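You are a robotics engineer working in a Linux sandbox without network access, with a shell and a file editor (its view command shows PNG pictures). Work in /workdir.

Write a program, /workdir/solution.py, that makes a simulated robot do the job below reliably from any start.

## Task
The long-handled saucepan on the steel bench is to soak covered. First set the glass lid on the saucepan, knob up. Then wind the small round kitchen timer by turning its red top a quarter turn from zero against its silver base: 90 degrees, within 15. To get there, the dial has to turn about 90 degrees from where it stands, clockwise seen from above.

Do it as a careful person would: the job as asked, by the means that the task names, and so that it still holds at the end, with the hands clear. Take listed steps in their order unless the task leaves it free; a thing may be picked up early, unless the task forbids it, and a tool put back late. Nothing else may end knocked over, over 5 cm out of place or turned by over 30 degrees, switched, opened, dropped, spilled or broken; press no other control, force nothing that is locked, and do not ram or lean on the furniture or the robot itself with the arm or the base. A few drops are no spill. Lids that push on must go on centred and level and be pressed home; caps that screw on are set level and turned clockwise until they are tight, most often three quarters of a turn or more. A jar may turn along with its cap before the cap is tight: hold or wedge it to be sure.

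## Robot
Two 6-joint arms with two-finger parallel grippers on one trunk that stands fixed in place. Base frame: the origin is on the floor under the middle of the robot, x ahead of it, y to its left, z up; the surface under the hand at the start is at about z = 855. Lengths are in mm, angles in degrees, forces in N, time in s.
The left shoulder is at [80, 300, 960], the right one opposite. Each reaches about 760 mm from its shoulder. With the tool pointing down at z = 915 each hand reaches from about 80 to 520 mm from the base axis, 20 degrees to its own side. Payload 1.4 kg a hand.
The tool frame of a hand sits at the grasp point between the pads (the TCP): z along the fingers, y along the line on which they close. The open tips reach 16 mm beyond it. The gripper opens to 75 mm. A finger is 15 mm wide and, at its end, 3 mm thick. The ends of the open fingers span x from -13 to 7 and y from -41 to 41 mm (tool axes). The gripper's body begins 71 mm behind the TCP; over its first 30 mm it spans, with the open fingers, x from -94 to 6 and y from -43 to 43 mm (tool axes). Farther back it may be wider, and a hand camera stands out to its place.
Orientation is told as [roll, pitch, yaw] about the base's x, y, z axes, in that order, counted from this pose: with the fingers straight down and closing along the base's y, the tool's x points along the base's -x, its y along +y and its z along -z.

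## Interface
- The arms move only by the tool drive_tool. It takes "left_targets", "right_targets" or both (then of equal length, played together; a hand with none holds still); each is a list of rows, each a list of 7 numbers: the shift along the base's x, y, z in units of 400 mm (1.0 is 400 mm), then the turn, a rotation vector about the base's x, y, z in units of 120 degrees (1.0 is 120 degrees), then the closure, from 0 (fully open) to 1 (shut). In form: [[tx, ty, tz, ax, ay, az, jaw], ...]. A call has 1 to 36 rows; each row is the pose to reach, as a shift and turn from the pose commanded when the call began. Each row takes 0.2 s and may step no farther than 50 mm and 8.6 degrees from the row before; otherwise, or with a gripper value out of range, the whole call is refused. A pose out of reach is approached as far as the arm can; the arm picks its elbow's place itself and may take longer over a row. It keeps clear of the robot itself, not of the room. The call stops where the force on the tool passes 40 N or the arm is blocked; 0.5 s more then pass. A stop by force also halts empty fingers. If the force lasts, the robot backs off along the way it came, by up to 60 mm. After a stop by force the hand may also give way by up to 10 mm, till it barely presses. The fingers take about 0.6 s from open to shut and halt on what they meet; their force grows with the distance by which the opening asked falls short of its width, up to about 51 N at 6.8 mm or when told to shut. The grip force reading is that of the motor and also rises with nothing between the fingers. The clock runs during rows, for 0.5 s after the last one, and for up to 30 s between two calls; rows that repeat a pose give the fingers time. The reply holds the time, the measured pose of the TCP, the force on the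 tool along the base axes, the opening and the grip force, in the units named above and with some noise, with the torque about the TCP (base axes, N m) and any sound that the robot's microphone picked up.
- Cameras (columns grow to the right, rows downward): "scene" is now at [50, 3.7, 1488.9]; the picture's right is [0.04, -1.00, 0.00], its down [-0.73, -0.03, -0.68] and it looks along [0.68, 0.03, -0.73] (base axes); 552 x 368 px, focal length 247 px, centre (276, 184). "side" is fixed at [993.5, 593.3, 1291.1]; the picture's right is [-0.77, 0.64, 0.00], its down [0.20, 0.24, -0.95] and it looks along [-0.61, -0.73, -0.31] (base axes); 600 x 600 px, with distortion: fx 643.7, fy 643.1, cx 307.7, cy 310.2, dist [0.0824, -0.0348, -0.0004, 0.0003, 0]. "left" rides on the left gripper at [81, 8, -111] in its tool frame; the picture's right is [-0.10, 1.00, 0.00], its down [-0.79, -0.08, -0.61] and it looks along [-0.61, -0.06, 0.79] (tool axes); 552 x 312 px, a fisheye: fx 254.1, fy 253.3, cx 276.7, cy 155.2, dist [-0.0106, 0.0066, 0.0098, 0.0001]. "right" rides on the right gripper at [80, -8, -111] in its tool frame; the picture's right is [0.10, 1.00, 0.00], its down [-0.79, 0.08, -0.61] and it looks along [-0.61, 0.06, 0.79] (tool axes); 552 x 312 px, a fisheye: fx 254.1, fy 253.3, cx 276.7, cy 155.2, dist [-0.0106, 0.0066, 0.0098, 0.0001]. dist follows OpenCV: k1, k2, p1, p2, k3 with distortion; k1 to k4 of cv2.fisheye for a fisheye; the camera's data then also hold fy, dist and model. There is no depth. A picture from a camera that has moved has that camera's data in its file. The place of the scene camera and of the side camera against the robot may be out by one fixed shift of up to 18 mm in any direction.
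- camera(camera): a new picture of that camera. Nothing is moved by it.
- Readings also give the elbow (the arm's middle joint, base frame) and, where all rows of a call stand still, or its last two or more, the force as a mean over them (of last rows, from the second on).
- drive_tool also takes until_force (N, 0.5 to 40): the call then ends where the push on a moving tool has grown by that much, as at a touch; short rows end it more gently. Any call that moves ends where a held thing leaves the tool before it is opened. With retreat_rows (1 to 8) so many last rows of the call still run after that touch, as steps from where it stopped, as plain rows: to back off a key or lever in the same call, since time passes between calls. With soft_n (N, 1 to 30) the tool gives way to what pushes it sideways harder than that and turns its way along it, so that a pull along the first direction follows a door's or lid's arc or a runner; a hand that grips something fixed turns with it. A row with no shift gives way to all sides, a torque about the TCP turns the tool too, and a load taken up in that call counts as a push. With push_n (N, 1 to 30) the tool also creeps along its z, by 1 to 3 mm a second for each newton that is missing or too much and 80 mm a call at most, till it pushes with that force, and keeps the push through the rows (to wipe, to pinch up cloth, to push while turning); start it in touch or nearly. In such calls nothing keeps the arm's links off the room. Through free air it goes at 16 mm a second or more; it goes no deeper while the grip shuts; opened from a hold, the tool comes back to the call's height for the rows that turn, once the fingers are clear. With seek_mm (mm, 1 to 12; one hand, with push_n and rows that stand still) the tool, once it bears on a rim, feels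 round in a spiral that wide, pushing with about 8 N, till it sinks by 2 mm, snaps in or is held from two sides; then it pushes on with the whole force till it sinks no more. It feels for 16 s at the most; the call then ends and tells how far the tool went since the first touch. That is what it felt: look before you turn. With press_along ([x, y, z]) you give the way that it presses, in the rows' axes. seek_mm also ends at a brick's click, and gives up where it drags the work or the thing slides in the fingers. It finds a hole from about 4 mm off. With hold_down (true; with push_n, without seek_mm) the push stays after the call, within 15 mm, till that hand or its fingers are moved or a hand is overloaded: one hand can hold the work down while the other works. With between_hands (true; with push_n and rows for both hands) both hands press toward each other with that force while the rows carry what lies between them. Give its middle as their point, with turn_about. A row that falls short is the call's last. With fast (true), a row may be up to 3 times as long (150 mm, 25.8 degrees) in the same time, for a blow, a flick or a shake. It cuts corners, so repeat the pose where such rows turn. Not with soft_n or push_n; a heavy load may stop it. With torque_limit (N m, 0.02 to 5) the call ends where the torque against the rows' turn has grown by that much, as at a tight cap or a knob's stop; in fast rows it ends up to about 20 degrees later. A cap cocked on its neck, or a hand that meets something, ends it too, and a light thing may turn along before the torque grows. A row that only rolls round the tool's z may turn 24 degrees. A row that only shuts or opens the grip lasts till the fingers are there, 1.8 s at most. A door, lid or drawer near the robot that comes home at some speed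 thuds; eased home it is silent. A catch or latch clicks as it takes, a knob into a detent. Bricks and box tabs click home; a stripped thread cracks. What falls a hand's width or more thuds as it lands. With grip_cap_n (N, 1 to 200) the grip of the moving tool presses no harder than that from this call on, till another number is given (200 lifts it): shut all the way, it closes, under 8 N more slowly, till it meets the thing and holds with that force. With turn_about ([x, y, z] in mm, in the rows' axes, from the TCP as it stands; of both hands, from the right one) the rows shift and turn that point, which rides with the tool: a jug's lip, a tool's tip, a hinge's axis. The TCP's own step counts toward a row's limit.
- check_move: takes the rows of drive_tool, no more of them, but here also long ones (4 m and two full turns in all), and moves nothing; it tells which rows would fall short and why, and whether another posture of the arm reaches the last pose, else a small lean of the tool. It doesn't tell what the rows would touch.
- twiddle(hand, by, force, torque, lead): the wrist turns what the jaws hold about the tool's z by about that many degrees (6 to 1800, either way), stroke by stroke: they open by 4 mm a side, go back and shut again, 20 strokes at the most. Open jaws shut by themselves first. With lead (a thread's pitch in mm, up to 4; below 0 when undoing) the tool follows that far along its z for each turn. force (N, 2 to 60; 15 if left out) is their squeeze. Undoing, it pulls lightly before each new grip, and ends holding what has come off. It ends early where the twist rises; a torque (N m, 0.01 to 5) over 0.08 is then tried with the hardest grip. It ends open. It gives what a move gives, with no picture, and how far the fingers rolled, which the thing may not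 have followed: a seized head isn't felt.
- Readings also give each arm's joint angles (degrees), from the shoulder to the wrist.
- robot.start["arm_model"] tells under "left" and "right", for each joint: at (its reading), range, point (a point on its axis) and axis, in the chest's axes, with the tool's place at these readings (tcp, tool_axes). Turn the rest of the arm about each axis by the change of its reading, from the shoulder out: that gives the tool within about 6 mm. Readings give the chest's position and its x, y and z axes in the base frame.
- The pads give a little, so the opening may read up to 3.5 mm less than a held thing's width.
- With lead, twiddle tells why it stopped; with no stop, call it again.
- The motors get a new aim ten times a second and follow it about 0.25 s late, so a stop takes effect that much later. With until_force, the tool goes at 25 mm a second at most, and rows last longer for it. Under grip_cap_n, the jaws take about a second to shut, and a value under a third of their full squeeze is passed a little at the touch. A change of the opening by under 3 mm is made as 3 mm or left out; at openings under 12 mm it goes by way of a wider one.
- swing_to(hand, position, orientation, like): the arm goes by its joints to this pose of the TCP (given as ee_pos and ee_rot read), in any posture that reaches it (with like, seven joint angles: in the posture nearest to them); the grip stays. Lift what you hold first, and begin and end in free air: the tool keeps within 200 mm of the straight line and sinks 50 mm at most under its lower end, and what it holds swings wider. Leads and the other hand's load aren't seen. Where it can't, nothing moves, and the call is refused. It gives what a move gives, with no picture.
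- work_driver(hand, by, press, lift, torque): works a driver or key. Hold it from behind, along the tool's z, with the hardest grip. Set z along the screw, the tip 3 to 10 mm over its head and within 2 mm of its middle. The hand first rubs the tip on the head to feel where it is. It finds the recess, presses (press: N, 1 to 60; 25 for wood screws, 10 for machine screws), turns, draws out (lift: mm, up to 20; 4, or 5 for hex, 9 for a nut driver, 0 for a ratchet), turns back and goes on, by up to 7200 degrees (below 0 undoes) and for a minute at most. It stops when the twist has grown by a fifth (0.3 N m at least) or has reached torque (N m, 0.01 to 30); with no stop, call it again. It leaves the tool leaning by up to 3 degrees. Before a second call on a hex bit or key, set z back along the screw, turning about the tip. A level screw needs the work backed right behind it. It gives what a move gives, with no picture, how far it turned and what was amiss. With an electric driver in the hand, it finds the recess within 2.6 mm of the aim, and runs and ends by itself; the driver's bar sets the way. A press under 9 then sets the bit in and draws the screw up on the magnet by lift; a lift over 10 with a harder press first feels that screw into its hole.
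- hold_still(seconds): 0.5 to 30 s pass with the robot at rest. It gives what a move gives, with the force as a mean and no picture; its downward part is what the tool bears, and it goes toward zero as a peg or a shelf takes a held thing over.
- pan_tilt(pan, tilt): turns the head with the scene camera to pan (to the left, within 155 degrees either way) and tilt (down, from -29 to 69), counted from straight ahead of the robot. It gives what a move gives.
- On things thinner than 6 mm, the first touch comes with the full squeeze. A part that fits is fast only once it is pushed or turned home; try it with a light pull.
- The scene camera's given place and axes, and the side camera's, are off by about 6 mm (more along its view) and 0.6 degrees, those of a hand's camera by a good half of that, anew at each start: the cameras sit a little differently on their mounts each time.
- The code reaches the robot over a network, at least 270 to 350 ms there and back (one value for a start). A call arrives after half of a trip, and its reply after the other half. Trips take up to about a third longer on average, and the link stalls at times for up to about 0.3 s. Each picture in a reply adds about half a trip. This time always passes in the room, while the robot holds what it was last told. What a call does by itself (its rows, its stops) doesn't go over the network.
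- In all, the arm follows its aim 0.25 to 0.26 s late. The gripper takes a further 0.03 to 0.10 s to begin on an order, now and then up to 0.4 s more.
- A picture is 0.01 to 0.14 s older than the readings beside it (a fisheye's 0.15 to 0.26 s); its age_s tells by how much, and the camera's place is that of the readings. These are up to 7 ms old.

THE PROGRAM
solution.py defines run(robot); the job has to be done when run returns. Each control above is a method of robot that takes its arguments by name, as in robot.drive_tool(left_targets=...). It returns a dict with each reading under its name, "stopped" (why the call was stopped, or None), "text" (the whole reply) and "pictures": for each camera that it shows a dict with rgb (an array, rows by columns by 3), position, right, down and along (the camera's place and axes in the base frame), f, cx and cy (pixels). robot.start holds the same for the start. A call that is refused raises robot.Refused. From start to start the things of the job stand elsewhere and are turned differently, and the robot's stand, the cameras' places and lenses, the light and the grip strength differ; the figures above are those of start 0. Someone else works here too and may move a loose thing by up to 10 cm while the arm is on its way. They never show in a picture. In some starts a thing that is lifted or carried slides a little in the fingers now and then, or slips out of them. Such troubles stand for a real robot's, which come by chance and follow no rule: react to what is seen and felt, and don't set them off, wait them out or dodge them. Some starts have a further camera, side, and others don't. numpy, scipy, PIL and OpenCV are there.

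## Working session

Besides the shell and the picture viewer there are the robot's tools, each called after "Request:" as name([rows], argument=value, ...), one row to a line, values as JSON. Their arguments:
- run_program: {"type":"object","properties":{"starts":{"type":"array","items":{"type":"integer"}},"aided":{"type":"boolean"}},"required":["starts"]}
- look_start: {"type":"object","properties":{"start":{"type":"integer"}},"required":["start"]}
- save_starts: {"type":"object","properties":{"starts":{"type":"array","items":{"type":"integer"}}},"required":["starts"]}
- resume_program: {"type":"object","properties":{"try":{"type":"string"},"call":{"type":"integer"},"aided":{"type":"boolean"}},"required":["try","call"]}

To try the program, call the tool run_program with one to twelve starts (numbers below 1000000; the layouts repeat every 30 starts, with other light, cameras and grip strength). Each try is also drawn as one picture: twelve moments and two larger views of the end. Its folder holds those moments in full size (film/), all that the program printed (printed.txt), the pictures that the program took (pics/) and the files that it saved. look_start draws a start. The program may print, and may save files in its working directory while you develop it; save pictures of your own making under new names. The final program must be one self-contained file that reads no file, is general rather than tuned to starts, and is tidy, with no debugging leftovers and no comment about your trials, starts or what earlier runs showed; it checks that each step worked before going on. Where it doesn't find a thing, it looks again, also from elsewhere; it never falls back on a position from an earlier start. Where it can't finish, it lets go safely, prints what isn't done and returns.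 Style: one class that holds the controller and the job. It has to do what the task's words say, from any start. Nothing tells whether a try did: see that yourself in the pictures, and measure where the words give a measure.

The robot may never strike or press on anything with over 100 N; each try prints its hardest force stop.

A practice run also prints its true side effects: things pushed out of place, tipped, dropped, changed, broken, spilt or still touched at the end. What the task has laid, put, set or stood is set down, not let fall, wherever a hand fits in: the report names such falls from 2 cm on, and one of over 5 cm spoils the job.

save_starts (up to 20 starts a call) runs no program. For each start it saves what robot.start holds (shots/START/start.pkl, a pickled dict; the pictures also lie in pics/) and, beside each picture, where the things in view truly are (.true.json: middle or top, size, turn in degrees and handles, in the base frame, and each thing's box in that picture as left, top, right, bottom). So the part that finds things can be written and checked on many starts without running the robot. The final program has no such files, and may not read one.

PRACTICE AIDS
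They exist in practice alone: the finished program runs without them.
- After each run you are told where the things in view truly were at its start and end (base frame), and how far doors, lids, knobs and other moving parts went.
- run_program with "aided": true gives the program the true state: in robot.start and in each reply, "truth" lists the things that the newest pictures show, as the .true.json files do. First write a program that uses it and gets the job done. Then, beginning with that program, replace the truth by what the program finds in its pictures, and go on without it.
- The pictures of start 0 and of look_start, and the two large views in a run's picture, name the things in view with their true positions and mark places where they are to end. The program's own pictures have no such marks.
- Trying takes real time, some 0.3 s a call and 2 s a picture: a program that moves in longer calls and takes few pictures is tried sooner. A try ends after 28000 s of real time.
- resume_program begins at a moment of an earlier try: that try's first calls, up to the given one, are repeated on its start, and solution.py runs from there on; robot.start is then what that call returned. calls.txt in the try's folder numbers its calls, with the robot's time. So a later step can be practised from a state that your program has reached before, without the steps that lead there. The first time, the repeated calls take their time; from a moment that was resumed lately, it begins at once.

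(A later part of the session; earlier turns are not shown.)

Request:
run_program(starts=[1,4,5,13,19,28], aided=true)

```text
start 1: the program ran to its end; ended at 32 s after 18 calls; force stops 1, the hardest at 242 N; side effects: none; picture: runs/006_start1/film.png
truly, at the start (base frame, mm): saucepan lid middle [520.0, -170.0, 884.0], turned -90.0 degrees; saucepan middle [580.0, -33.0, 904.0], turned -90.0 degrees; dial middle [359.0, 213.0, 903.0], turned to 0.0 degrees (shut 0.0, open 355.0); kitchen timer middle [359.0, 213.0, 872.0], turned 37.0 degrees; cutlery drawer middle [514.0, -425.0, 680.0], slid to 0.0 (shut 0.0, open 400.0); utensil drawer middle [519.0, 45.0, 704.0], slid to 0.0 (shut 0.0, open 400.0); carrot end middle [735.0, 275.0, 863.0], turned -10.0 degrees; sponge middle [620.0, 580.0, 871.0]; scouring pad middle [750.0, -190.0, 860.0], turned -90.0 degrees; steam pan middle [710.0, -510.0, 905.0], turned -90.0 degrees; carrot end middle [800.0, 220.0, 863.0], turned -50.0 degrees
truly, at the end (base frame, mm): saucepan lid middle [520.0, -170.0, 884.0], turned -90.0 degrees; saucepan middle [580.0, -33.0, 904.0], turned -90.0 degrees; dial middle [348.0, 210.0, 903.0], turned to 61.7 degrees (shut 0.0, open 355.0); kitchen timer middle [348.0, 210.0, 872.0], turned 12.0 degrees; cutlery drawer middle [514.0, -425.0, 680.0], slid to 0.0 (shut 0.0, open 400.0); utensil drawer middle [519.0, 45.0, 704.0], slid to 0.0 (shut 0.0, open 400.0); scouring pad middle [750.0, -190.0, 860.0], turned -90.0 degrees; steam pan middle [710.0, -510.0, 905.0], turned -90.0 degrees; carrot end middle [735.0, 275.0, 863.0], turned -10.0 degrees; carrot end middle [775.0, 260.0, 863.0], turned -90.0 degrees
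truly, parts that move: dial turns from 0 (shut) to 355 (open) degrees: 0 at the start, 0 to 62.1 on the way, 61.7 at the end; cutlery drawer slides from 0 (shut) to 400 (open) mm: 0 at the start, 0 to 0 on the way, 0 at the end; utensil drawer slides from 0 (shut) to 400 (open) mm: 0 at the start, 0 to 0 on the way, 0 at the end; towel drawer slides from 0 (shut) to 400 (open) mm: 0 at the start, 0 to 0 on the way, 0 at the end
ft d [-3.7  0.9 -4.1] w [-0.3  0.2  0.4] moved [-4.   0.1 -4.4] pos [358.7, 212.2, 951.7] [0.2, -0.2, 28.8] F [3.9, 0.1, 1.4] [0.02, 0.07, -0.06] w 75.0 0.0 t 7.5 None []
7  left d [  0.3   0.8 -39.7] w [-0.3  0.1 -0. ] moved [  1.7  -0.2 -32.4] pos [360.4, 212.0, 919.3] [-0.8, -1.1, 28.9] F [-0.1, -0.1, 1.2] [-0.01, 0.04, 0.01] w 75.0 0.0 t 8.9 None []
8  left d [-1.4  1.  -7.3] w [ 0.2  1.3 -0.1] moved [ -2.5   1.4 -10.5] pos [357.9, 213.4, 908.8] [0.2, 0.3, 28.9] F [-2.6, 1.4, -0.1] [-0.02, -0.01, 0.06] w 75.0 0.0 t 10.2 None []
9  left d [0. 0. 0.] w [0. 0. 0.] moved [0. 0. 0.] pos [357.9, 213.4, 908.8] [0.1, 0.3, 28.9] F [-0.3, -0.6, 1.4] [0.11, 0.04, 0.0] w 60.6 57.9 t 12.3 None []
   TRUTH shut timer [359.0, 213.0, 872.0] yaw 37.0 tilt 0 dial 0.0
10 PUSH left d [0. 0. 0.] w [0. 0. 0.] moved [-1.  -0.3 -1. ] pos [356.9, 213.1, 907.8] [-0.7, -0.2, 28.8] F [3.9, -0.9, 19.6] [0.43, 0.39, -0.01] w 60.6 58.2 t 15.3 None []
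turn -30 {'push_n': 20, 'hold_down': True} [349.1, 211.2, 907.7] [-0.8, 0.4, 0.5] [-1.7, -0.8, 21.7] [0.48, -0.03, 0.13] 60.6 None
   TRUTH  timer [349.0, 210.0, 873.0] yaw 15.0 tilt 1 dial 5.3
12 PUSH left d [0. 0. 0.] w [0. 0. 0.] moved [ 0.   0.5 -0.4] pos [349.1, 211.7, 907.3] [-0.6, 0.4, 0.3] F [-0.2, -1.2, 26.9] [0.6, 0.02, 0.11] w 60.6 57.9 t 20.9 None []
turn -30 {'push_n': 25, 'hold_down': True} [349.4, 211.3, 907.1] [0.0, -0.2, -29.6] [1.3, -2.9, 26.8] [0.42, 0.01, 0.14] 60.6 None
   TRUTH  timer [348.0, 210.0, 872.0] yaw 12.0 tilt 0 dial 33.2
14 PUSH left d [0. 0. 0.] w [0. 0. 0.] moved [-1.7  0.4 -2.3] pos [347.7, 211.7, 904.8] [-0.1, 0.0, -29.9] F [0.2, -2.6, 30.2] [0.09, 0.12, 0.09] w 60.6 58.0 t 26.5 None []
turn -30 {'push_n': 30, 'hold_down': True} [348.6, 211.6, 902.9] [0.0, -0.9, -59.1] [-2.1, -0.2, 31.7] [-0.49, 0.2, 0.16] 60.6 None
   TRUTH  timer [348.0, 210.0, 872.0] yaw 12.0 tilt 0 dial 62.1
16  left d [0. 0. 0.] w [0. 0. 0.] moved [  1.7   0.1 -31.4] pos [350.3, 211.7, 871.5] [-0.7, 0.7, -60.4] F [-0.8, -0.9, -0.3] [0.07, -0.06, 0.02] w 74.6 0.0 t 30.2 stopped in row 1 (left hand): the force on the tool passed its limit at 242 N (the readings are from after the stop); the commanded pose is now the measured one []
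   TRUTH open timer [348.0, 210.0, 872.0] yaw 12.0 tilt 0 dial 61.9
18  left d [ 0.  0. 60.] w [0. 0. 0.] moved [ 2.5  1.2 53.4] pos [352.8, 212.9, 924.9] [-1.1, 1.2, -60.4] F [-1.1, 0.1, -1.9] [0.01, -0.05, 0.03] w 74.6 0.1 t 32.3 None []
   TRUTH  timer [348.0, 210.0, 872.0] yaw 12.0 tilt 0 dial 61.7

start 4: the program ran to its end; ended at 31 s after 18 calls; force stops 1, the hardest at 312 N; side effects: none; picture: runs/006_start4/film.png
truly, at the start (base frame, mm): saucepan lid middle [570.0, -170.0, 884.0], turned -90.0 degrees; saucepan middle [630.0, -33.0, 904.0], turned -90.0 degrees; dial middle [429.0, 177.0, 903.0], turned to 0.0 degrees (shut 0.0, open 355.0); kitchen timer middle [429.0, 177.0, 872.0], turned 37.0 degrees; cutlery drawer middle [564.0, -425.0, 680.0], slid to 0.0 (shut 0.0, open 400.0); utensil drawer middle [569.0, 45.0, 704.0], slid to 0.0 (shut 0.0, open 400.0); sponge middle [670.0, 580.0, 871.0]; carrot end middle [785.0, 275.0, 863.0], turned -10.0 degrees; steam pan middle [760.0, -510.0, 905.0], turned -90.0 degrees; scouring pad middle [800.0, -190.0, 860.0], turned -90.0 degrees; carrot end middle [825.0, 260.0, 863.0], turned -90.0 degrees
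truly, at the end (base frame, mm): saucepan lid middle [570.0, -170.0, 884.0], turned -90.0 degrees; saucepan middle [630.0, -33.0, 904.0], turned -90.0 degrees; dial middle [418.0, 174.0, 903.0], turned to 61.1 degrees (shut 0.0, open 355.0); kitchen timer middle [418.0, 174.0, 872.0], turned 11.0 degrees; cutlery drawer middle [564.0, -425.0, 680.0], slid to 0.0 (shut 0.0, open 400.0); utensil drawer middle [569.0, 45.0, 704.0], slid to 0.0 (shut 0.0, open 400.0); carrot end middle [785.0, 275.0, 863.0], turned -10.0 degrees; carrot end middle [825.0, 260.0, 863.0], turned -90.0 degrees; steam pan middle [760.0, -510.0, 905.0], turned -90.0 degrees; scouring pad middle [800.0, -190.0, 860.0], turned -90.0 degrees; carrot end middle [850.0, 220.0, 863.0], turned -50.0 degrees
truly, parts that move: dial turns from 0 (shut) to 355 (open) degrees: 0 at the start, 0 to 61.6 on the way, 61.1 at the end; cutlery drawer slides from 0 (shut) to 400 (open) mm: 0 at the start, 0 to 0 on the way, 0 at the end; utensil drawer slides from 0 (shut) to 400 (open) mm: 0 at the start, 0 to 0 on the way, 0 at the end; towel drawer slides from 0 (shut) to 400 (open) mm: 0 at the start, 0 to 0 on the way, 0 at the end
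t d [ 0.8  0.7 -8.1] w [-0.1  1.3  0.3] moved [ 1.9  0.6 -9.4] pos [430.1, 176.9, 950.7] [0.3, 0.1, 26.7] F [-5.1, 1.4, -2.2] [0.0, -0.05, -0.05] w 75.0 0.1 t 6.9 None []
7  left d [ -1.1   0.1 -38.7] w [-0.2 -0.2 -0.1] moved [  2.   -1.1 -34.4] pos [432.1, 175.8, 916.3] [-0.1, -0.3, 26.6] F [0.5, 0.4, 1.4] [0.0, 0.01, -0.02] w 75.0 0.0 t 8.3 None []
8  left d [-3.1  1.2 -4.3] w [-0.   0.3 -0. ] moved [-4.5  1.1 -8.8] pos [427.6, 176.9, 907.5] [0.4, 0.3, 26.6] F [5.9, -2.5, 1.3] [0.01, 0.07, 0.01] w 75.0 0.0 t 9.5 None []
9  left d [0. 0. 0.] w [0. 0. 0.] moved [-0.3 -0.4  0. ] pos [427.3, 176.5, 907.5] [0.3, 0.5, 26.6] F [-1.5, -1.1, -0.3] [0.04, 0.03, -0.05] w 61.1 55.7 t 11.4 None []
   TRUTH shut timer [429.0, 178.0, 872.0] yaw 37.0 tilt 0 dial 0.0
10 PUSH left d [0. 0. 0.] w [0. 0. 0.] moved [-0.8  0.  -0.9] pos [426.5, 176.5, 906.6] [-1.2, -0.8, 26.6] F [2.9, -0.5, 16.9] [0.33, 0.39, 0.02] w 60.8 55.8 t 14.4 None []
turn -30 {'push_n': 20, 'hold_down': True} [416.7, 175.3, 905.4] [-0.9, 0.1, -1.8] [-4.3, -0.8, 20.3] [0.49, 0.05, 0.1] 60.8 None
   TRUTH  timer [419.0, 174.0, 873.0] yaw 13.0 tilt 1 dial 4.1
12 PUSH left d [0. 0. 0.] w [0. 0. 0.] moved [-0.2  0.1 -0.5] pos [416.5, 175.4, 904.9] [-0.7, 0.0, -2.3] F [1.2, -3.0, 25.8] [0.67, 0.21, 0.11] w 60.8 55.6 t 19.8 None []
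turn -30 {'push_n': 25, 'hold_down': True} [414.9, 176.5, 904.2] [0.3, -0.3, -31.7] [-0.7, -2.0, 26.0] [0.09, -0.02, 0.12] 61.1 None
   TRUTH  timer [418.0, 174.0, 872.0] yaw 11.0 tilt 0 dial 32.3
14 PUSH left d [0. 0. 0.] w [0. 0. 0.] moved [-1.3  0.5 -1.9] pos [413.6, 177.0, 902.3] [0.2, -0.1, -32.1] F [-0.2, -2.8, 30.6] [0.01, 0.18, 0.14] w 61.1 55.4 t 25.2 None []
turn -30 {'push_n': 30, 'hold_down': True} [413.4, 179.5, 899.7] [-0.1, 0.0, -61.8] [-1.4, -1.3, 30.2] [-0.43, 0.7, 0.13] 61.1 None
   TRUTH  timer [418.0, 174.0, 872.0] yaw 11.0 tilt 0 dial 61.6
16  left d [0. 0. 0.] w [0. 0. 0.] moved [  5.7  -2.9 -27.8] pos [419.1, 176.6, 871.9] [-0.3, 0.1, -62.3] F [0.8, -0.6, 0.6] [0.01, 0.04, 0.02] w 75.0 0.1 t 28.8 stopped in row 1 (left hand): the force on the tool passed its limit at 312 N (the readings are from after the stop); the commanded pose is now the measured one []
   TRUTH open timer [418.0, 174.0, 872.0] yaw 11.0 tilt 0 dial 61.3
18  left d [ 0.  0. 60.] w [0. 0. 0.] moved [ 1.7 -0.3 49.4] pos [420.8, 176.3, 921.3] [-0.5, 0.5, -62.4] F [-0.4, -0.1, -2.6] [-0.03, -0.02, 0.01] w 75.0 0.1 t 30.6 None []
   TRUTH  timer [418.0, 174.0, 872.0] yaw 11.0 tilt 0 dial 61.2

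start 5: the program ran to its end; ended at 31 s after 18 calls; force stops 1, the hardest at 148 N; side effects: none; picture: runs/006_start5/film.png
truly, at the start (base frame, mm): saucepan lid middle [570.0, -170.0, 884.0], turned -90.0 degrees; saucepan middle [630.0, -33.0, 904.0], turned -90.0 degrees; dial middle [381.0, 161.0, 903.0], turned to 0.0 degrees (shut 0.0, open 355.0); kitchen timer middle [381.0, 161.0, 872.0], turned -138.0 degrees; cutlery drawer middle [564.0, -425.0, 680.0], slid to 0.0 (shut 0.0, open 400.0); utensil drawer middle [569.0, 45.0, 704.0], slid to 0.0 (shut 0.0, open 400.0); carrot end middle [785.0, 275.0, 863.0], turned -10.0 degrees; sponge middle [670.0, 580.0, 871.0]; scouring pad middle [800.0, -190.0, 860.0], turned -90.0 degrees; steam pan middle [760.0, -510.0, 905.0], turned -90.0 degrees; carrot end middle [825.0, 260.0, 863.0], turned -90.0 degrees
truly, at the end (base frame, mm): saucepan lid middle [570.0, -170.0, 884.0], turned -90.0 degrees; saucepan middle [630.0, -33.0, 904.0], turned -90.0 degrees; dial middle [375.0, 153.0, 903.0], turned to 42.6 degrees (shut 0.0, open 355.0); kitchen timer middle [375.0, 153.0, 872.0], turned 178.0 degrees; cutlery drawer middle [564.0, -425.0, 680.0], slid to 0.0 (shut 0.0, open 400.0); utensil drawer middle [569.0, 45.0, 704.0], slid to 0.0 (shut 0.0, open 400.0); scouring pad middle [800.0, -190.0, 860.0], turned -90.0 degrees; steam pan middle [760.0, -510.0, 905.0], turned -90.0 degrees; carrot end middle [785.0, 275.0, 863.0], turned -10.0 degrees
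truly, parts that move: dial turns from 0 (shut) to 355 (open) degrees: 0 at the start, 0 to 43.1 on the way, 42.6 at the end; cutlery drawer slides from 0 (shut) to 400 (open) mm: 0 at the start, 0 to 0 on the way, 0 at the end; utensil drawer slides from 0 (shut) to 400 (open) mm: 0 at the start, 0 to 0 on the way, 0 at the end; towel drawer slides from 0 (shut) to 400 (open) mm: 0 at the start, 0 to 0 on the way, 0 at the end
.3 -7. ] w [-0.1  0.8  0.3] moved [ 3.4 -0.4 -4. ] pos [382.9, 160.3, 955.0] [-0.2, -0.8, 21.5] F [-0.8, 0.4, 1.0] [0.02, 0.04, -0.01] w 74.9 0.1 t 6.9 None []
7  left d [ -1.9   0.7 -43. ] w [-0.1  0.8  0.1] moved [ -0.9   0.3 -42.8] pos [382.0, 160.6, 912.2] [0.1, -0.1, 21.6] F [0.0, -1.6, 3.1] [0.07, 0.07, -0.03] w 74.9 0.2 t 8.3 None []
8  left d [-1.   0.4 -0.2] w [-0.1  0.1 -0. ] moved [-1.   0.7 -1.6] pos [381.0, 161.3, 910.6] [0.3, 0.1, 21.6] F [-3.9, -0.6, 0.5] [0.02, -0.02, 0.02] w 74.9 0.0 t 9.5 None []
9  left d [0. 0. 0.] w [0. 0. 0.] moved [-0.1  0.1  0.1] pos [380.9, 161.4, 910.7] [0.3, 0.1, 21.8] F [-2.4, 0.5, 1.0] [0.1, -0.09, -0.02] w 60.5 57.6 t 11.5 None []
   TRUTH shut timer [381.0, 160.0, 872.0] yaw -137.0 tilt 0 dial 0.0
10 PUSH left d [0. 0. 0.] w [0. 0. 0.] moved [-1.1  0.4 -0.8] pos [379.8, 161.8, 909.9] [-0.8, -0.7, 21.9] F [3.1, -1.2, 19.7] [0.43, 0.33, -0.03] w 60.5 57.4 t 14.6 None []
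turn -30 {'push_n': 20, 'hold_down': True} [369.2, 162.1, 909.6] [-0.4, 0.7, -6.8] [-3.0, -0.3, 21.6] [0.31, -0.47, 0.15] 60.5 None
   TRUTH  timer [370.0, 159.0, 872.0] yaw -165.0 tilt 0 dial 1.1
12 PUSH left d [0. 0. 0.] w [0. 0. 0.] moved [-0.1  0.1 -0.4] pos [369.1, 162.2, 909.2] [-0.2, 0.6, -7.0] F [0.6, -0.8, 25.9] [0.48, -0.12, 0.12] w 60.5 58.0 t 20.0 None []
turn -30 {'push_n': 25, 'hold_down': True} [368.1, 162.6, 909.4] [-0.9, 0.0, -35.9] [-1.4, 0.5, 26.5] [-0.36, 0.16, 0.19] 60.5 None
   TRUTH  timer [370.0, 159.0, 872.0] yaw -166.0 tilt 0 dial 29.0
14 PUSH left d [0. 0. 0.] w [0. 0. 0.] moved [-1.5  0.4 -2.7] pos [366.6, 163.0, 906.7] [-1.0, 0.4, -36.2] F [-0.7, 0.0, 30.1] [-0.41, 0.12, 0.16] w 60.5 58.1 t 25.4 None []
turn -30 {'push_n': 30, 'hold_down': True} [370.6, 160.7, 903.7] [-0.3, -1.2, -66.2] [-0.7, -1.0, 31.1] [-0.52, 0.75, 0.11] 60.5 None
   TRUTH  timer [375.0, 153.0, 873.0] yaw 178.0 tilt 1 dial 43.1
16  left d [0. 0. 0.] w [0. 0. 0.] moved [  3.    1.1 -33.4] pos [373.6, 161.8, 870.3] [0.0, 0.3, -67.5] F [-3.7, -0.2, 0.5] [0.06, -0.05, 0.05] w 74.5 0.0 t 29.0 stopped in row 1 (left hand): the force on the tool passed its limit at 148 N (the readings are from after the stop); the commanded pose is now the measured one []
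   TRUTH open timer [375.0, 153.0, 872.0] yaw 178.0 tilt 0 dial 42.8
18  left d [ 0.  0. 60.] w [0. 0. 0.] moved [ 1.1 -0.5 54. ] pos [374.7, 161.3, 924.3] [0.1, 0.4, -67.6] F [0.5, 0.6, -1.7] [0.01, -0.04, 0.0] w 74.5 0.2 t 30.9 None []
   TRUTH  timer [375.0, 153.0, 872.0] yaw 178.0 tilt 0 dial 42.7

start 13: the program ran to its end; ended at 34 s after 18 calls; force stops 0; side effects: kitchen timer is still touched; picture: runs/006_start13/film.png
truly, at the start (base frame, mm): saucepan lid middle [570.0, -220.0, 884.0], turned -90.0 degrees; saucepan middle [630.0, -83.0, 904.0], turned -90.0 degrees; dial middle [393.0, 147.0, 903.0], turned to 0.0 degrees (shut 0.0, open 355.0); kitchen timer middle [393.0, 147.0, 872.0], turned 24.0 degrees; cutlery drawer middle [564.0, -475.0, 680.0], slid to 0.0 (shut 0.0, open 400.0); sponge middle [670.0, 530.0, 871.0]; utensil drawer middle [569.0, -5.0, 704.0], slid to 0.0 (shut 0.0, open 400.0); carrot end middle [785.0, 225.0, 863.0], turned -10.0 degrees; scouring pad middle [800.0, -240.0, 860.0], turned -90.0 degrees; carrot end middle [825.0, 210.0, 863.0], turned -90.0 degrees; steam pan middle [760.0, -560.0, 905.0], turned -90.0 degrees
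truly, at the end (base frame, mm): saucepan lid middle [570.0, -220.0, 884.0], turned -90.0 degrees; saucepan middle [630.0, -83.0, 904.0], turned -90.0 degrees; dial middle [382.0, 150.0, 903.0], turned to 63.2 degrees (shut 0.0, open 355.0); kitchen timer middle [382.0, 150.0, 872.0], turned -1.0 degrees; utensil drawer middle [569.0, -5.0, 704.0], slid to 0.0 (shut 0.0, open 400.0); cutlery drawer middle [564.0, -475.0, 680.0], slid to 0.0 (shut 0.0, open 400.0); carrot end middle [785.0, 225.0, 863.0], turned -10.0 degrees; scouring pad middle [800.0, -240.0, 860.0], turned -90.0 degrees; carrot end middle [825.0, 210.0, 863.0], turned -90.0 degrees; towel drawer middle [562.0, -5.0, 511.0], slid to 0.0 (shut 0.0, open 400.0); steam pan middle [760.0, -560.0, 905.0], turned -90.0 degrees
truly, parts that move: dial turns from 0 (shut) to 355 (open) degrees: 0 at the start, 0 to 63.8 on the way, 63.2 at the end; cutlery drawer slides from 0 (shut) to 400 (open) mm: 0 at the start, 0 to 0 on the way, 0 at the end; utensil drawer slides from 0 (shut) to 400 (open) mm: 0 at the start, 0 to 0 on the way, 0 at the end; towel drawer slides from 0 (shut) to 400 (open) mm: 0 at the start, 0 to 0 on the way, 0 at the end
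-0.3 -0.8 20.9] moved [  -7.4 -152.1    1.1] pos [390.9, 147.0, 960.1] [-0.5, -1.2, 20.1] F [-1.6, 1.5, -0.5] [-0.08, 0.0, -0.02] w 75.0 0.0 t 5.6 None []
6  left d [ 2.1  0.  -8.1] w [0.1 1.3 0.2] moved [ 2.3  0.3 -8.8] pos [393.2, 147.3, 951.3] [0.3, -0.1, 20.4] F [-3.4, 0.7, 0.2] [-0.04, 0.0, -0.03] w 75.0 0.2 t 7.6 None []
7  left d [ -0.2  -0.3 -39.3] w [-0.3 -0.  -0.1] moved [  2.6  -1.6 -35.6] pos [395.8, 145.7, 915.7] [0.0, -0.5, 20.4] F [1.4, -0.2, 2.2] [0.07, 0.03, 0.0] w 75.0 0.0 t 9.0 None []
8  left d [-2.8  1.3 -3.7] w [-0.2  0.5 -0.1] moved [-4.3  1.6 -6.5] pos [391.5, 147.3, 909.2] [0.2, 0.5, 20.5] F [0.7, -1.1, 0.9] [0.1, 0.0, 0.0] w 75.0 0.0 t 10.5 None []
9  left d [0. 0. 0.] w [0. 0. 0.] moved [-0.4  0.3  0. ] pos [391.1, 147.6, 909.2] [0.2, 0.6, 20.5] F [-3.2, -0.2, 1.1] [0.09, -0.09, -0.01] w 61.0 52.5 t 12.6 None []
   TRUTH shut timer [392.0, 149.0, 872.0] yaw 24.0 tilt 0 dial 0.0
10 PUSH left d [0. 0. 0.] w [0. 0. 0.] moved [-0.2 -0.1 -1.4] pos [390.9, 147.5, 907.8] [-0.8, -0.2, 20.5] F [5.5, -2.1, 18.6] [0.54, 0.39, -0.03] w 61.0 51.8 t 15.6 None []
turn -30 {'push_n': 20, 'hold_down': True} [382.8, 147.8, 906.2] [-0.3, -0.1, -8.5] [-4.3, 1.3, 19.3] [0.41, -0.3, 0.11] 61.0 None
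   TRUTH  timer [383.0, 149.0, 873.0] yaw 3.0 tilt 1 dial 7.0
12 PUSH left d [0. 0. 0.] w [0. 0. 0.] moved [-0.2 -0.1 -0.6] pos [382.6, 147.7, 905.6] [-0.2, -0.1, -8.7] F [-0.8, -2.4, 26.2] [0.67, -0.04, 0.09] w 61.0 52.2 t 21.3 None []
turn -30 {'push_n': 25, 'hold_down': True} [381.4, 148.1, 904.6] [0.4, -0.2, -38.1] [-2.6, -2.5, 26.3] [0.04, -0.11, 0.13] 61.0 None
   TRUTH  timer [382.0, 150.0, 872.0] yaw -1.0 tilt 0 dial 33.6
14 PUSH left d [0. 0. 0.] w [0. 0. 0.] moved [-1.6  0.9 -1.6] pos [379.8, 149.0, 903.0] [0.4, 0.1, -38.3] F [-0.4, -2.3, 30.7] [0.1, 0.2, 0.09] w 61.0 52.1 t 26.9 None []
turn -30 {'push_n': 30, 'hold_down': True} [379.8, 149.3, 900.0] [0.7, 0.2, -68.4] [-1.3, -2.4, 31.1] [-0.17, 0.64, 0.11] 61.0 None
   TRUTH  timer [382.0, 150.0, 872.0] yaw -1.0 tilt 0 dial 63.8
16  left d [0. 0. 0.] w [0. 0. 0.] moved [  8.4  -3.2 -30.8] pos [388.2, 146.1, 869.2] [0.6, 0.1, -68.9] F [2.5, -2.8, 17.5] [-0.19, 0.64, 0.08] w 75.0 0.1 t 31.4 None []
   TRUTH open timer [382.0, 150.0, 872.0] yaw -1.0 tilt 0 dial 63.5
18  left d [ 0.  0. 60.] w [0. 0. 0.] moved [ 0.2  0.8 23.4] pos [388.4, 146.9, 892.6] [-0.2, 1.0, -69.3] F [-2.6, 1.0, -0.6] [-0.02, -0.05, 0.02] w 75.0 0.1 t 33.4 None []
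   TRUTH  timer [382.0, 150.0, 872.0] yaw -1.0 tilt 0 dial 63.3

start 19: the program ran to its end; ended at 33 s after 18 calls; force stops 1, the hardest at 365 N; side effects: none; picture: runs/006_start19/film.png
truly, at the start (base frame, mm): saucepan lid middle [520.0, -170.0, 884.0], turned -90.0 degrees; saucepan middle [580.0, -33.0, 904.0], turned -90.0 degrees; dial middle [440.0, 208.0, 903.0], turned to 0.0 degrees (shut 0.0, open 355.0); kitchen timer middle [440.0, 208.0, 872.0], turned 125.0 degrees; cutlery drawer middle [514.0, -425.0, 680.0], slid to 0.0 (shut 0.0, open 400.0); utensil drawer middle [519.0, 45.0, 704.0], slid to 0.0 (shut 0.0, open 400.0); carrot end middle [735.0, 275.0, 863.0], turned -10.0 degrees; sponge middle [620.0, 580.0, 871.0]; scouring pad middle [750.0, -190.0, 860.0], turned -90.0 degrees; steam pan middle [710.0, -510.0, 905.0], turned -90.0 degrees; carrot end middle [775.0, 260.0, 863.0], turned -90.0 degrees; carrot end middle [800.0, 220.0, 863.0], turned -50.0 degrees
truly, at the end (base frame, mm): saucepan lid middle [520.0, -170.0, 884.0], turned -90.0 degrees; saucepan middle [580.0, -33.0, 904.0], turned -90.0 degrees; dial middle [445.0, 196.0, 903.0], turned to 62.1 degrees (shut 0.0, open 355.0); kitchen timer middle [445.0, 196.0, 872.0], turned 99.0 degrees; cutlery drawer middle [514.0, -425.0, 680.0], slid to 0.0 (shut 0.0, open 400.0); utensil drawer middle [519.0, 45.0, 704.0], slid to 0.0 (shut 0.0, open 400.0); carrot end middle [735.0, 275.0, 863.0], turned -10.0 degrees; carrot end middle [775.0, 260.0, 863.0], turned -90.0 degrees; carrot end middle [800.0, 220.0, 863.0], turned -50.0 degrees; scouring pad middle [750.0, -190.0, 860.0], turned -90.0 degrees; steam pan middle [710.0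, -510.0, 905.0], turned -90.0 degrees; sponge middle [620.0, 580.0, 871.0]; steel scourer middle [790.0, -50.0, 872.0], turned -90.0 degrees; towel drawer middle [512.0, 45.0, 511.0], slid to 0.0 (shut 0.0, open 400.0)
truly, parts that move: dial turns from 0 (shut) to 355 (open) degrees: 0 at the start, 0 to 62.6 on the way, 62.1 at the end; cutlery drawer slides from 0 (shut) to 400 (open) mm: 0 at the start, 0 to 0 on the way, 0 at the end; utensil drawer slides from 0 (shut) to 400 (open) mm: 0 at the start, 0 to 0 on the way, 0 at the end; towel drawer slides from 0 (shut) to 400 (open) mm: 0 at the start, 0 to 0 on the way, 0 at the end
 d [ 0.2 -1.1 -7.4] w [-0.5  1.4  0.1] moved [ 1.1 -0.4 -7.5] pos [440.9, 208.7, 951.9] [0.5, -0.2, 31.2] F [-3.6, 0.4, -0.5] [-0.01, 0.0, 0.0] w 75.1 0.0 t 7.8 None []
7  left d [ -0.9  -0.7 -39.9] w [-0.5 -0.1  0.2] moved [  1.1  -1.9 -39. ] pos [442.0, 206.8, 912.9] [-0.4, -0.2, 31.5] F [2.1, -0.6, 2.0] [0.04, 0.01, -0.01] w 75.1 0.1 t 9.4 None []
8  left d [-2.   1.2 -0.9] w [ 0.2  0.4 -0.1] moved [-1.9  0.3 -1.3] pos [440.1, 207.1, 911.6] [-0.1, 0.1, 31.6] F [1.0, -0.5, 0.6] [0.03, -0.01, 0.02] w 75.1 0.0 t 10.8 None []
9  left d [0. 0. 0.] w [0. 0. 0.] moved [-0.5 -0.1 -0.3] pos [439.6, 207.0, 911.3] [0.1, 0.1, 31.5] F [-1.6, 0.0, 1.3] [0.01, 0.03, -0.01] w 60.7 53.4 t 12.8 None []
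   TRUTH shut timer [441.0, 206.0, 872.0] yaw 125.0 tilt 0 dial -0.0
10 PUSH left d [0. 0. 0.] w [0. 0. 0.] moved [-1.3  0.5 -0.6] pos [438.3, 207.5, 910.7] [-1.0, -1.0, 31.5] F [5.4, 0.1, 18.3] [0.36, 0.43, 0.0] w 60.7 53.0 t 15.9 None []
turn -30 {'push_n': 20, 'hold_down': True} [438.9, 206.1, 908.7] [-1.0, -2.5, 2.4] [-3.3, 1.3, 19.9] [0.06, -0.21, 0.11] 60.7 None
   TRUTH  timer [440.0, 204.0, 872.0] yaw 120.0 tilt 0 dial 23.5
12 PUSH left d [0. 0. 0.] w [0. 0. 0.] moved [-0.1  0.3 -0.5] pos [438.8, 206.4, 908.2] [-1.0, -2.5, 2.3] F [1.1, 0.7, 25.8] [0.26, -0.05, 0.08] w 60.7 53.0 t 21.6 None []
turn -30 {'push_n': 25, 'hold_down': True} [442.3, 203.5, 907.5] [-0.3, -4.2, -27.2] [-0.1, 1.9, 26.0] [-0.53, 0.33, 0.06] 60.7 None
   TRUTH  timer [443.0, 202.0, 873.0] yaw 111.0 tilt 2 dial 44.0
14 PUSH left d [0. 0. 0.] w [0. 0. 0.] moved [-1.5  0.1 -3.3] pos [440.8, 203.6, 904.2] [-0.4, -4.0, -27.4] F [-1.4, 1.8, 28.6] [-0.6, 0.34, 0.05] w 60.7 52.1 t 27.2 None []
turn -30 {'push_n': 30, 'hold_down': True} [443.5, 199.9, 902.8] [2.8, -4.3, -57.3] [-2.3, -0.7, 30.0] [-0.61, 0.49, 0.04] 60.7 None
   TRUTH  timer [447.0, 197.0, 875.0] yaw 99.0 tilt 6 dial 62.6
16  left d [0. 0. 0.] w [0. 0. 0.] moved [  1.6   0.2 -29.8] pos [445.1, 200.1, 873.0] [1.9, -2.4, -57.8] F [1.1, -0.9, 2.7] [0.01, 0.06, 0.0] w 74.7 0.1 t 31.0 stopped in row 1 (left hand): the force on the tool passed its limit at 365 N (the readings are from after the stop); the commanded pose is now the measured one []
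   TRUTH open timer [445.0, 196.0, 872.0] yaw 99.0 tilt 0 dial 62.3
18  left d [ 0.  0. 60.] w [0. 0. 0.] moved [-0.6  0.4 46.5] pos [444.5, 200.5, 919.5] [1.1, -1.4, -57.8] F [0.2, 0.4, -2.1] [-0.02, 0.0, 0.0] w 74.7 0.0 t 33.0 None []
   TRUTH  timer [445.0, 196.0, 872.0] yaw 99.0 tilt 0 dial 62.1

start 28: the program ran to its end; ended at 33 s after 18 calls; force stops 0; side effects: none; picture: runs/006_start28/film.png
truly, at the start (base frame, mm): saucepan lid middle [520.0, -170.0, 884.0], turned -90.0 degrees; saucepan middle [580.0, -33.0, 904.0], turned -90.0 degrees; dial middle [407.0, 208.0, 903.0], turned to 0.0 degrees (shut 0.0, open 355.0); kitchen timer middle [407.0, 208.0, 872.0], turned -175.0 degrees; cutlery drawer middle [514.0, -425.0, 680.0], slid to 0.0 (shut 0.0, open 400.0); utensil drawer middle [519.0, 45.0, 704.0], slid to 0.0 (shut 0.0, open 400.0); carrot end middle [735.0, 275.0, 863.0], turned -10.0 degrees; sponge middle [620.0, 580.0, 871.0]; scouring pad middle [750.0, -190.0, 860.0], turned -90.0 degrees; steam pan middle [710.0, -510.0, 905.0], turned -90.0 degrees; carrot end middle [775.0, 260.0, 863.0], turned -90.0 degrees; carrot end middle [800.0, 220.0, 863.0], turned -50.0 degrees
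truly, at the end (base frame, mm): saucepan lid middle [520.0, -170.0, 884.0], turned -90.0 degrees; saucepan middle [580.0, -33.0, 904.0], turned -90.0 degrees; dial middle [400.0, 203.0, 903.0], turned to 69.1 degrees (shut 0.0, open 355.0); kitchen timer middle [400.0, 203.0, 872.0], turned 167.0 degrees; cutlery drawer middle [514.0, -425.0, 680.0], slid to 0.0 (shut 0.0, open 400.0); utensil drawer middle [519.0, 45.0, 704.0], slid to 0.0 (shut 0.0, open 400.0); carrot end middle [735.0, 275.0, 863.0], turned -10.0 degrees; scouring pad middle [750.0, -190.0, 860.0], turned -90.0 degrees; steam pan middle [710.0, -510.0, 905.0], turned -90.0 degrees; carrot end middle [775.0, 260.0, 863.0], turned -90.0 degrees; carrot end middle [800.0, 220.0, 863.0], turned -50.0 degrees; towel drawer middle [512.0, 45.0, 511.0], slid to 0.0 (shut 0.0, open 400.0); sponge middle [620.0, 580.0, 871.0]
truly, parts that move: dial turns from 0 (shut) to 355 (open) degrees: 0 at the start, 0 to 69.7 on the way, 69.1 at the end; cutlery drawer slides from 0 (shut) to 400 (open) mm: 0 at the start, 0 to 0 on the way, 0 at the end; utensil drawer slides from 0 (shut) to 400 (open) mm: 0 at the start, 0 to 0 on the way, 0 at the end; towel drawer slides from 0 (shut) to 400 (open) mm: 0 at the start, 0 to 0 on the way, 0 at the end
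.2] moved [  9.2 -93.8   0.1] pos [405.5, 209.2, 959.2] [0.0, -0.7, 29.8] F [-6.2, 1.9, -2.0] [-0.02, 0.03, -0.06] w 75.0 0.1 t 5.5 None []
6  left d [ 1.5 -1.2 -7.2] w [-0.3  0.6  0.4] moved [ 2.4 -1.1 -5.5] pos [407.9, 208.1, 953.7] [0.1, -0.5, 30.0] F [-2.4, 1.2, 0.0] [-0.01, 0.03, -0.05] w 75.0 0.0 t 7.3 None []
7  left d [ -0.9  -0.1 -41.7] w [-0.3  0.4  0.2] moved [  1.3  -0.6 -40.1] pos [409.2, 207.5, 913.6] [-0.5, -0.7, 30.3] F [0.2, -0.6, 2.3] [0.03, 0.0, -0.07] w 75.0 0.1 t 8.7 None []
8  left d [-2.2  0.5 -1.6] w [ 0.1  0.9 -0.1] moved [-3.   0.7 -3.5] pos [406.2, 208.2, 910.1] [0.3, 0.3, 30.4] F [-3.0, 0.6, -0.2] [0.03, -0.01, -0.02] w 75.0 0.2 t 10.0 None []
9  left d [0. 0. 0.] w [0. 0. 0.] moved [-0.2 -1.1  0.2] pos [406.0, 207.1, 910.3] [0.2, 0.4, 30.4] F [-3.0, -0.1, 0.4] [0.03, -0.01, -0.01] w 60.5 54.0 t 12.0 None []
   TRUTH shut timer [407.0, 208.0, 872.0] yaw -175.0 tilt 0 dial 0.0
10 PUSH left d [0. 0. 0.] w [0. 0. 0.] moved [-0.8  0.2 -0.9] pos [405.2, 207.3, 909.4] [-0.9, -0.5, 30.4] F [4.1, 0.4, 18.2] [0.4, 0.43, 0.0] w 60.5 53.7 t 15.1 None []
turn -30 {'push_n': 20, 'hold_down': True} [400.1, 204.3, 908.5] [-0.8, -0.4, 1.7] [0.5, -1.0, 21.4] [0.43, 0.32, 0.11] 60.5 None
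   TRUTH  timer [400.0, 203.0, 873.0] yaw 168.0 tilt 1 dial 10.9
12 PUSH left d [0. 0. 0.] w [0. 0. 0.] moved [-0.1  0.3 -0.3] pos [400.0, 204.6, 908.2] [-0.7, -0.5, 1.6] F [2.8, -1.3, 25.6] [0.49, 0.4, 0.06] w 60.5 53.7 t 20.8 None []
turn -30 {'push_n': 25, 'hold_down': True} [401.2, 203.7, 907.4] [0.3, -1.6, -28.0] [-0.9, -0.9, 26.3] [-0.07, 0.09, 0.15] 60.5 None
   TRUTH  timer [400.0, 203.0, 872.0] yaw 167.0 tilt 0 dial 40.1
14 PUSH left d [0. 0. 0.] w [0. 0. 0.] moved [-1.6  0.4 -2.7] pos [399.6, 204.1, 904.7] [0.2, -1.3, -28.3] F [-0.6, -1.1, 29.7] [-0.18, 0.17, 0.09] w 60.5 53.6 t 26.3 None []
turn -30 {'push_n': 30, 'hold_down': True} [399.7, 202.8, 902.6] [0.3, -1.9, -58.2] [-0.5, -1.0, 31.3] [-0.65, 0.8, 0.09] 60.5 None
   TRUTH  timer [400.0, 203.0, 872.0] yaw 167.0 tilt 0 dial 69.7
16  left d [0. 0. 0.] w [0. 0. 0.] moved [  5.3   0.8 -33.2] pos [405.0, 203.6, 869.4] [0.2, -0.6, -58.8] F [3.3, -2.4, 15.5] [-0.34, 0.6, 0.17] w 75.0 0.0 t 30.5 None []
   TRUTH open timer [400.0, 203.0, 872.0] yaw 167.0 tilt 0 dial 69.4
18  left d [ 0.  0. 60.] w [0. 0. 0.] moved [-4.5  3.4 24.1] pos [400.5, 207.0, 893.5] [-1.0, 1.6, -59.3] F [1.1, -0.1, -1.9] [-0.08, 0.01, 0.01] w 75.0 0.1 t 32.6 None []
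   TRUTH  timer [400.0, 203.0, 872.0] yaw 167.0 tilt 0 dial 69.1
```

```bash
cd /workdir; for R in $(ls -d runs/* | tail -6); do echo $R; grep -E "shut|PUSH|turn|TRUTH" $R/printed.txt | sed -e 's/d \[0. 0. 0.\] w \[0. 0. 0.\]//' -e "s/'hold_down': True//" | cut -c1-170; done
```

```text
runs/006_start1
   TRUTH shut timer [359.0, 213.0, 872.0] yaw 37.0 tilt 0 dial 0.0
10 PUSH left  moved [-1.  -0.3 -1. ] pos [356.9, 213.1, 907.8] [-0.7, -0.2, 28.8] F [3.9, -0.9, 19.6] [0.43, 0.39, -0.01] w 60.6 58.2 t 15.3 None []
turn -30 {'push_n': 20, } [349.1, 211.2, 907.7] [-0.8, 0.4, 0.5] [-1.7, -0.8, 21.7] [0.48, -0.03, 0.13] 60.6 None
   TRUTH  timer [349.0, 210.0, 873.0] yaw 15.0 tilt 1 dial 5.3
12 PUSH left  moved [ 0.   0.5 -0.4] pos [349.1, 211.7, 907.3] [-0.6, 0.4, 0.3] F [-0.2, -1.2, 26.9] [0.6, 0.02, 0.11] w 60.6 57.9 t 20.9 None []
turn -30 {'push_n': 25, } [349.4, 211.3, 907.1] [0.0, -0.2, -29.6] [1.3, -2.9, 26.8] [0.42, 0.01, 0.14] 60.6 None
   TRUTH  timer [348.0, 210.0, 872.0] yaw 12.0 tilt 0 dial 33.2
14 PUSH left  moved [-1.7  0.4 -2.3] pos [347.7, 211.7, 904.8] [-0.1, 0.0, -29.9] F [0.2, -2.6, 30.2] [0.09, 0.12, 0.09] w 60.6 58.0 t 26.5 None []
turn -30 {'push_n': 30, } [348.6, 211.6, 902.9] [0.0, -0.9, -59.1] [-2.1, -0.2, 31.7] [-0.49, 0.2, 0.16] 60.6 None
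   TRUTH  timer [348.0, 210.0, 872.0] yaw 12.0 tilt 0 dial 62.1
   TRUTH open timer [348.0, 210.0, 872.0] yaw 12.0 tilt 0 dial 61.9
   TRUTH  timer [348.0, 210.0, 872.0] yaw 12.0 tilt 0 dial 61.7
runs/006_start13
   TRUTH shut timer [392.0, 149.0, 872.0] yaw 24.0 tilt 0 dial 0.0
10 PUSH left  moved [-0.2 -0.1 -1.4] pos [390.9, 147.5, 907.8] [-0.8, -0.2, 20.5] F [5.5, -2.1, 18.6] [0.54, 0.39, -0.03] w 61.0 51.8 t 15.6 None []
turn -30 {'push_n': 20, } [382.8, 147.8, 906.2] [-0.3, -0.1, -8.5] [-4.3, 1.3, 19.3] [0.41, -0.3, 0.11] 61.0 None
   TRUTH  timer [383.0, 149.0, 873.0] yaw 3.0 tilt 1 dial 7.0
12 PUSH left  moved [-0.2 -0.1 -0.6] pos [382.6, 147.7, 905.6] [-0.2, -0.1, -8.7] F [-0.8, -2.4, 26.2] [0.67, -0.04, 0.09] w 61.0 52.2 t 21.3 None []
turn -30 {'push_n': 25, } [381.4, 148.1, 904.6] [0.4, -0.2, -38.1] [-2.6, -2.5, 26.3] [0.04, -0.11, 0.13] 61.0 None
   TRUTH  timer [382.0, 150.0, 872.0] yaw -1.0 tilt 0 dial 33.6
14 PUSH left  moved [-1.6  0.9 -1.6] pos [379.8, 149.0, 903.0] [0.4, 0.1, -38.3] F [-0.4, -2.3, 30.7] [0.1, 0.2, 0.09] w 61.0 52.1 t 26.9 None []
turn -30 {'push_n': 30, } [379.8, 149.3, 900.0] [0.7, 0.2, -68.4] [-1.3, -2.4, 31.1] [-0.17, 0.64, 0.11] 61.0 None
   TRUTH  timer [382.0, 150.0, 872.0] yaw -1.0 tilt 0 dial 63.8
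   TRUTH open timer [382.0, 150.0, 872.0] yaw -1.0 tilt 0 dial 63.5
   TRUTH  timer [382.0, 150.0, 872.0] yaw -1.0 tilt 0 dial 63.3
runs/006_start19
   TRUTH shut timer [441.0, 206.0, 872.0] yaw 125.0 tilt 0 dial -0.0
10 PUSH left  moved [-1.3  0.5 -0.6] pos [438.3, 207.5, 910.7] [-1.0, -1.0, 31.5] F [5.4, 0.1, 18.3] [0.36, 0.43, 0.0] w 60.7 53.0 t 15.9 None []
turn -30 {'push_n': 20, } [438.9, 206.1, 908.7] [-1.0, -2.5, 2.4] [-3.3, 1.3, 19.9] [0.06, -0.21, 0.11] 60.7 None
   TRUTH  timer [440.0, 204.0, 872.0] yaw 120.0 tilt 0 dial 23.5
12 PUSH left  moved [-0.1  0.3 -0.5] pos [438.8, 206.4, 908.2] [-1.0, -2.5, 2.3] F [1.1, 0.7, 25.8] [0.26, -0.05, 0.08] w 60.7 53.0 t 21.6 None []
turn -30 {'push_n': 25, } [442.3, 203.5, 907.5] [-0.3, -4.2, -27.2] [-0.1, 1.9, 26.0] [-0.53, 0.33, 0.06] 60.7 None
   TRUTH  timer [443.0, 202.0, 873.0] yaw 111.0 tilt 2 dial 44.0
14 PUSH left  moved [-1.5  0.1 -3.3] pos [440.8, 203.6, 904.2] [-0.4, -4.0, -27.4] F [-1.4, 1.8, 28.6] [-0.6, 0.34, 0.05] w 60.7 52.1 t 27.2 None []
turn -30 {'push_n': 30, } [443.5, 199.9, 902.8] [2.8, -4.3, -57.3] [-2.3, -0.7, 30.0] [-0.61, 0.49, 0.04] 60.7 None
   TRUTH  timer [447.0, 197.0, 875.0] yaw 99.0 tilt 6 dial 62.6
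   TRUTH open timer [445.0, 196.0, 872.0] yaw 99.0 tilt 0 dial 62.3
   TRUTH  timer [445.0, 196.0, 872.0] yaw 99.0 tilt 0 dial 62.1
runs/006_start28
   TRUTH shut timer [407.0, 208.0, 872.0] yaw -175.0 tilt 0 dial 0.0
10 PUSH left  moved [-0.8  0.2 -0.9] pos [405.2, 207.3, 909.4] [-0.9, -0.5, 30.4] F [4.1, 0.4, 18.2] [0.4, 0.43, 0.0] w 60.5 53.7 t 15.1 None []
turn -30 {'push_n': 20, } [400.1, 204.3, 908.5] [-0.8, -0.4, 1.7] [0.5, -1.0, 21.4] [0.43, 0.32, 0.11] 60.5 None
   TRUTH  timer [400.0, 203.0, 873.0] yaw 168.0 tilt 1 dial 10.9
12 PUSH left  moved [-0.1  0.3 -0.3] pos [400.0, 204.6, 908.2] [-0.7, -0.5, 1.6] F [2.8, -1.3, 25.6] [0.49, 0.4, 0.06] w 60.5 53.7 t 20.8 None []
turn -30 {'push_n': 25, } [401.2, 203.7, 907.4] [0.3, -1.6, -28.0] [-0.9, -0.9, 26.3] [-0.07, 0.09, 0.15] 60.5 None
   TRUTH  timer [400.0, 203.0, 872.0] yaw 167.0 tilt 0 dial 40.1
14 PUSH left  moved [-1.6  0.4 -2.7] pos [399.6, 204.1, 904.7] [0.2, -1.3, -28.3] F [-0.6, -1.1, 29.7] [-0.18, 0.17, 0.09] w 60.5 53.6 t 26.3 None []
turn -30 {'push_n': 30, } [399.7, 202.8, 902.6] [0.3, -1.9, -58.2] [-0.5, -1.0, 31.3] [-0.65, 0.8, 0.09] 60.5 None
   TRUTH  timer [400.0, 203.0, 872.0] yaw 167.0 tilt 0 dial 69.7
   TRUTH open timer [400.0, 203.0, 872.0] yaw 167.0 tilt 0 dial 69.4
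   TRUTH  timer [400.0, 203.0, 872.0] yaw 167.0 tilt 0 dial 69.1
runs/006_start4
   TRUTH shut timer [429.0, 178.0, 872.0] yaw 37.0 tilt 0 dial 0.0
10 PUSH left  moved [-0.8  0.  -0.9] pos [426.5, 176.5, 906.6] [-1.2, -0.8, 26.6] F [2.9, -0.5, 16.9] [0.33, 0.39, 0.02] w 60.8 55.8 t 14.4 None []
turn -30 {'push_n': 20, } [416.7, 175.3, 905.4] [-0.9, 0.1, -1.8] [-4.3, -0.8, 20.3] [0.49, 0.05, 0.1] 60.8 None
   TRUTH  timer [419.0, 174.0, 873.0] yaw 13.0 tilt 1 dial 4.1
12 PUSH left  moved [-0.2  0.1 -0.5] pos [416.5, 175.4, 904.9] [-0.7, 0.0, -2.3] F [1.2, -3.0, 25.8] [0.67, 0.21, 0.11] w 60.8 55.6 t 19.8 None []
turn -30 {'push_n': 25, } [414.9, 176.5, 904.2] [0.3, -0.3, -31.7] [-0.7, -2.0, 26.0] [0.09, -0.02, 0.12] 61.1 None
   TRUTH  timer [418.0, 174.0, 872.0] yaw 11.0 tilt 0 dial 32.3
14 PUSH left  moved [-1.3  0.5 -1.9] pos [413.6, 177.0, 902.3] [0.2, -0.1, -32.1] F [-0.2, -2.8, 30.6] [0.01, 0.18, 0.14] w 61.1 55.4 t 25.2 None []
turn -30 {'push_n': 30, } [413.4, 179.5, 899.7] [-0.1, 0.0, -61.8] [-1.4, -1.3, 30.2] [-0.43, 0.7, 0.13] 61.1 None
   TRUTH  timer [418.0, 174.0, 872.0] yaw 11.0 tilt 0 dial 61.6
   TRUTH open timer [418.0, 174.0, 872.0] yaw 11.0 tilt 0 dial 61.3
   TRUTH  timer [418.0, 174.0, 872.0] yaw 11.0 tilt 0 dial 61.2
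runs/006_start5
   TRUTH shut timer [381.0, 160.0, 872.0] yaw -137.0 tilt 0 dial 0.0
10 PUSH left  moved [-1.1  0.4 -0.8] pos [379.8, 161.8, 909.9] [-0.8, -0.7, 21.9] F [3.1, -1.2, 19.7] [0.43, 0.33, -0.03] w 60.5 57.4 t 14.6 None []
turn -30 {'push_n': 20, } [369.2, 162.1, 909.6] [-0.4, 0.7, -6.8] [-3.0, -0.3, 21.6] [0.31, -0.47, 0.15] 60.5 None
   TRUTH  timer [370.0, 159.0, 872.0] yaw -165.0 tilt 0 dial 1.1
12 PUSH left  moved [-0.1  0.1 -0.4] pos [369.1, 162.2, 909.2] [-0.2, 0.6, -7.0] F [0.6, -0.8, 25.9] [0.48, -0.12, 0.12] w 60.5 58.0 t 20.0 None []
turn -30 {'push_n': 25, } [368.1, 162.6, 909.4] [-0.9, 0.0, -35.9] [-1.4, 0.5, 26.5] [-0.36, 0.16, 0.19] 60.5 None
   TRUTH  timer [370.0, 159.0, 872.0] yaw -166.0 tilt 0 dial 29.0
14 PUSH left  moved [-1.5  0.4 -2.7] pos [366.6, 163.0, 906.7] [-1.0, 0.4, -36.2] F [-0.7, 0.0, 30.1] [-0.41, 0.12, 0.16] w 60.5 58.1 t 25.4 None []
turn -30 {'push_n': 30, } [370.6, 160.7, 903.7] [-0.3, -1.2, -66.2] [-0.7, -1.0, 31.1] [-0.52, 0.75, 0.11] 60.5 None
   TRUTH  timer [375.0, 153.0, 873.0] yaw 178.0 tilt 1 dial 43.1
   TRUTH open timer [375.0, 153.0, 872.0] yaw 178.0 tilt 0 dial 42.8
   TRUTH  timer [375.0, 153.0, 872.0] yaw 178.0 tilt 0 dial 42.7
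```

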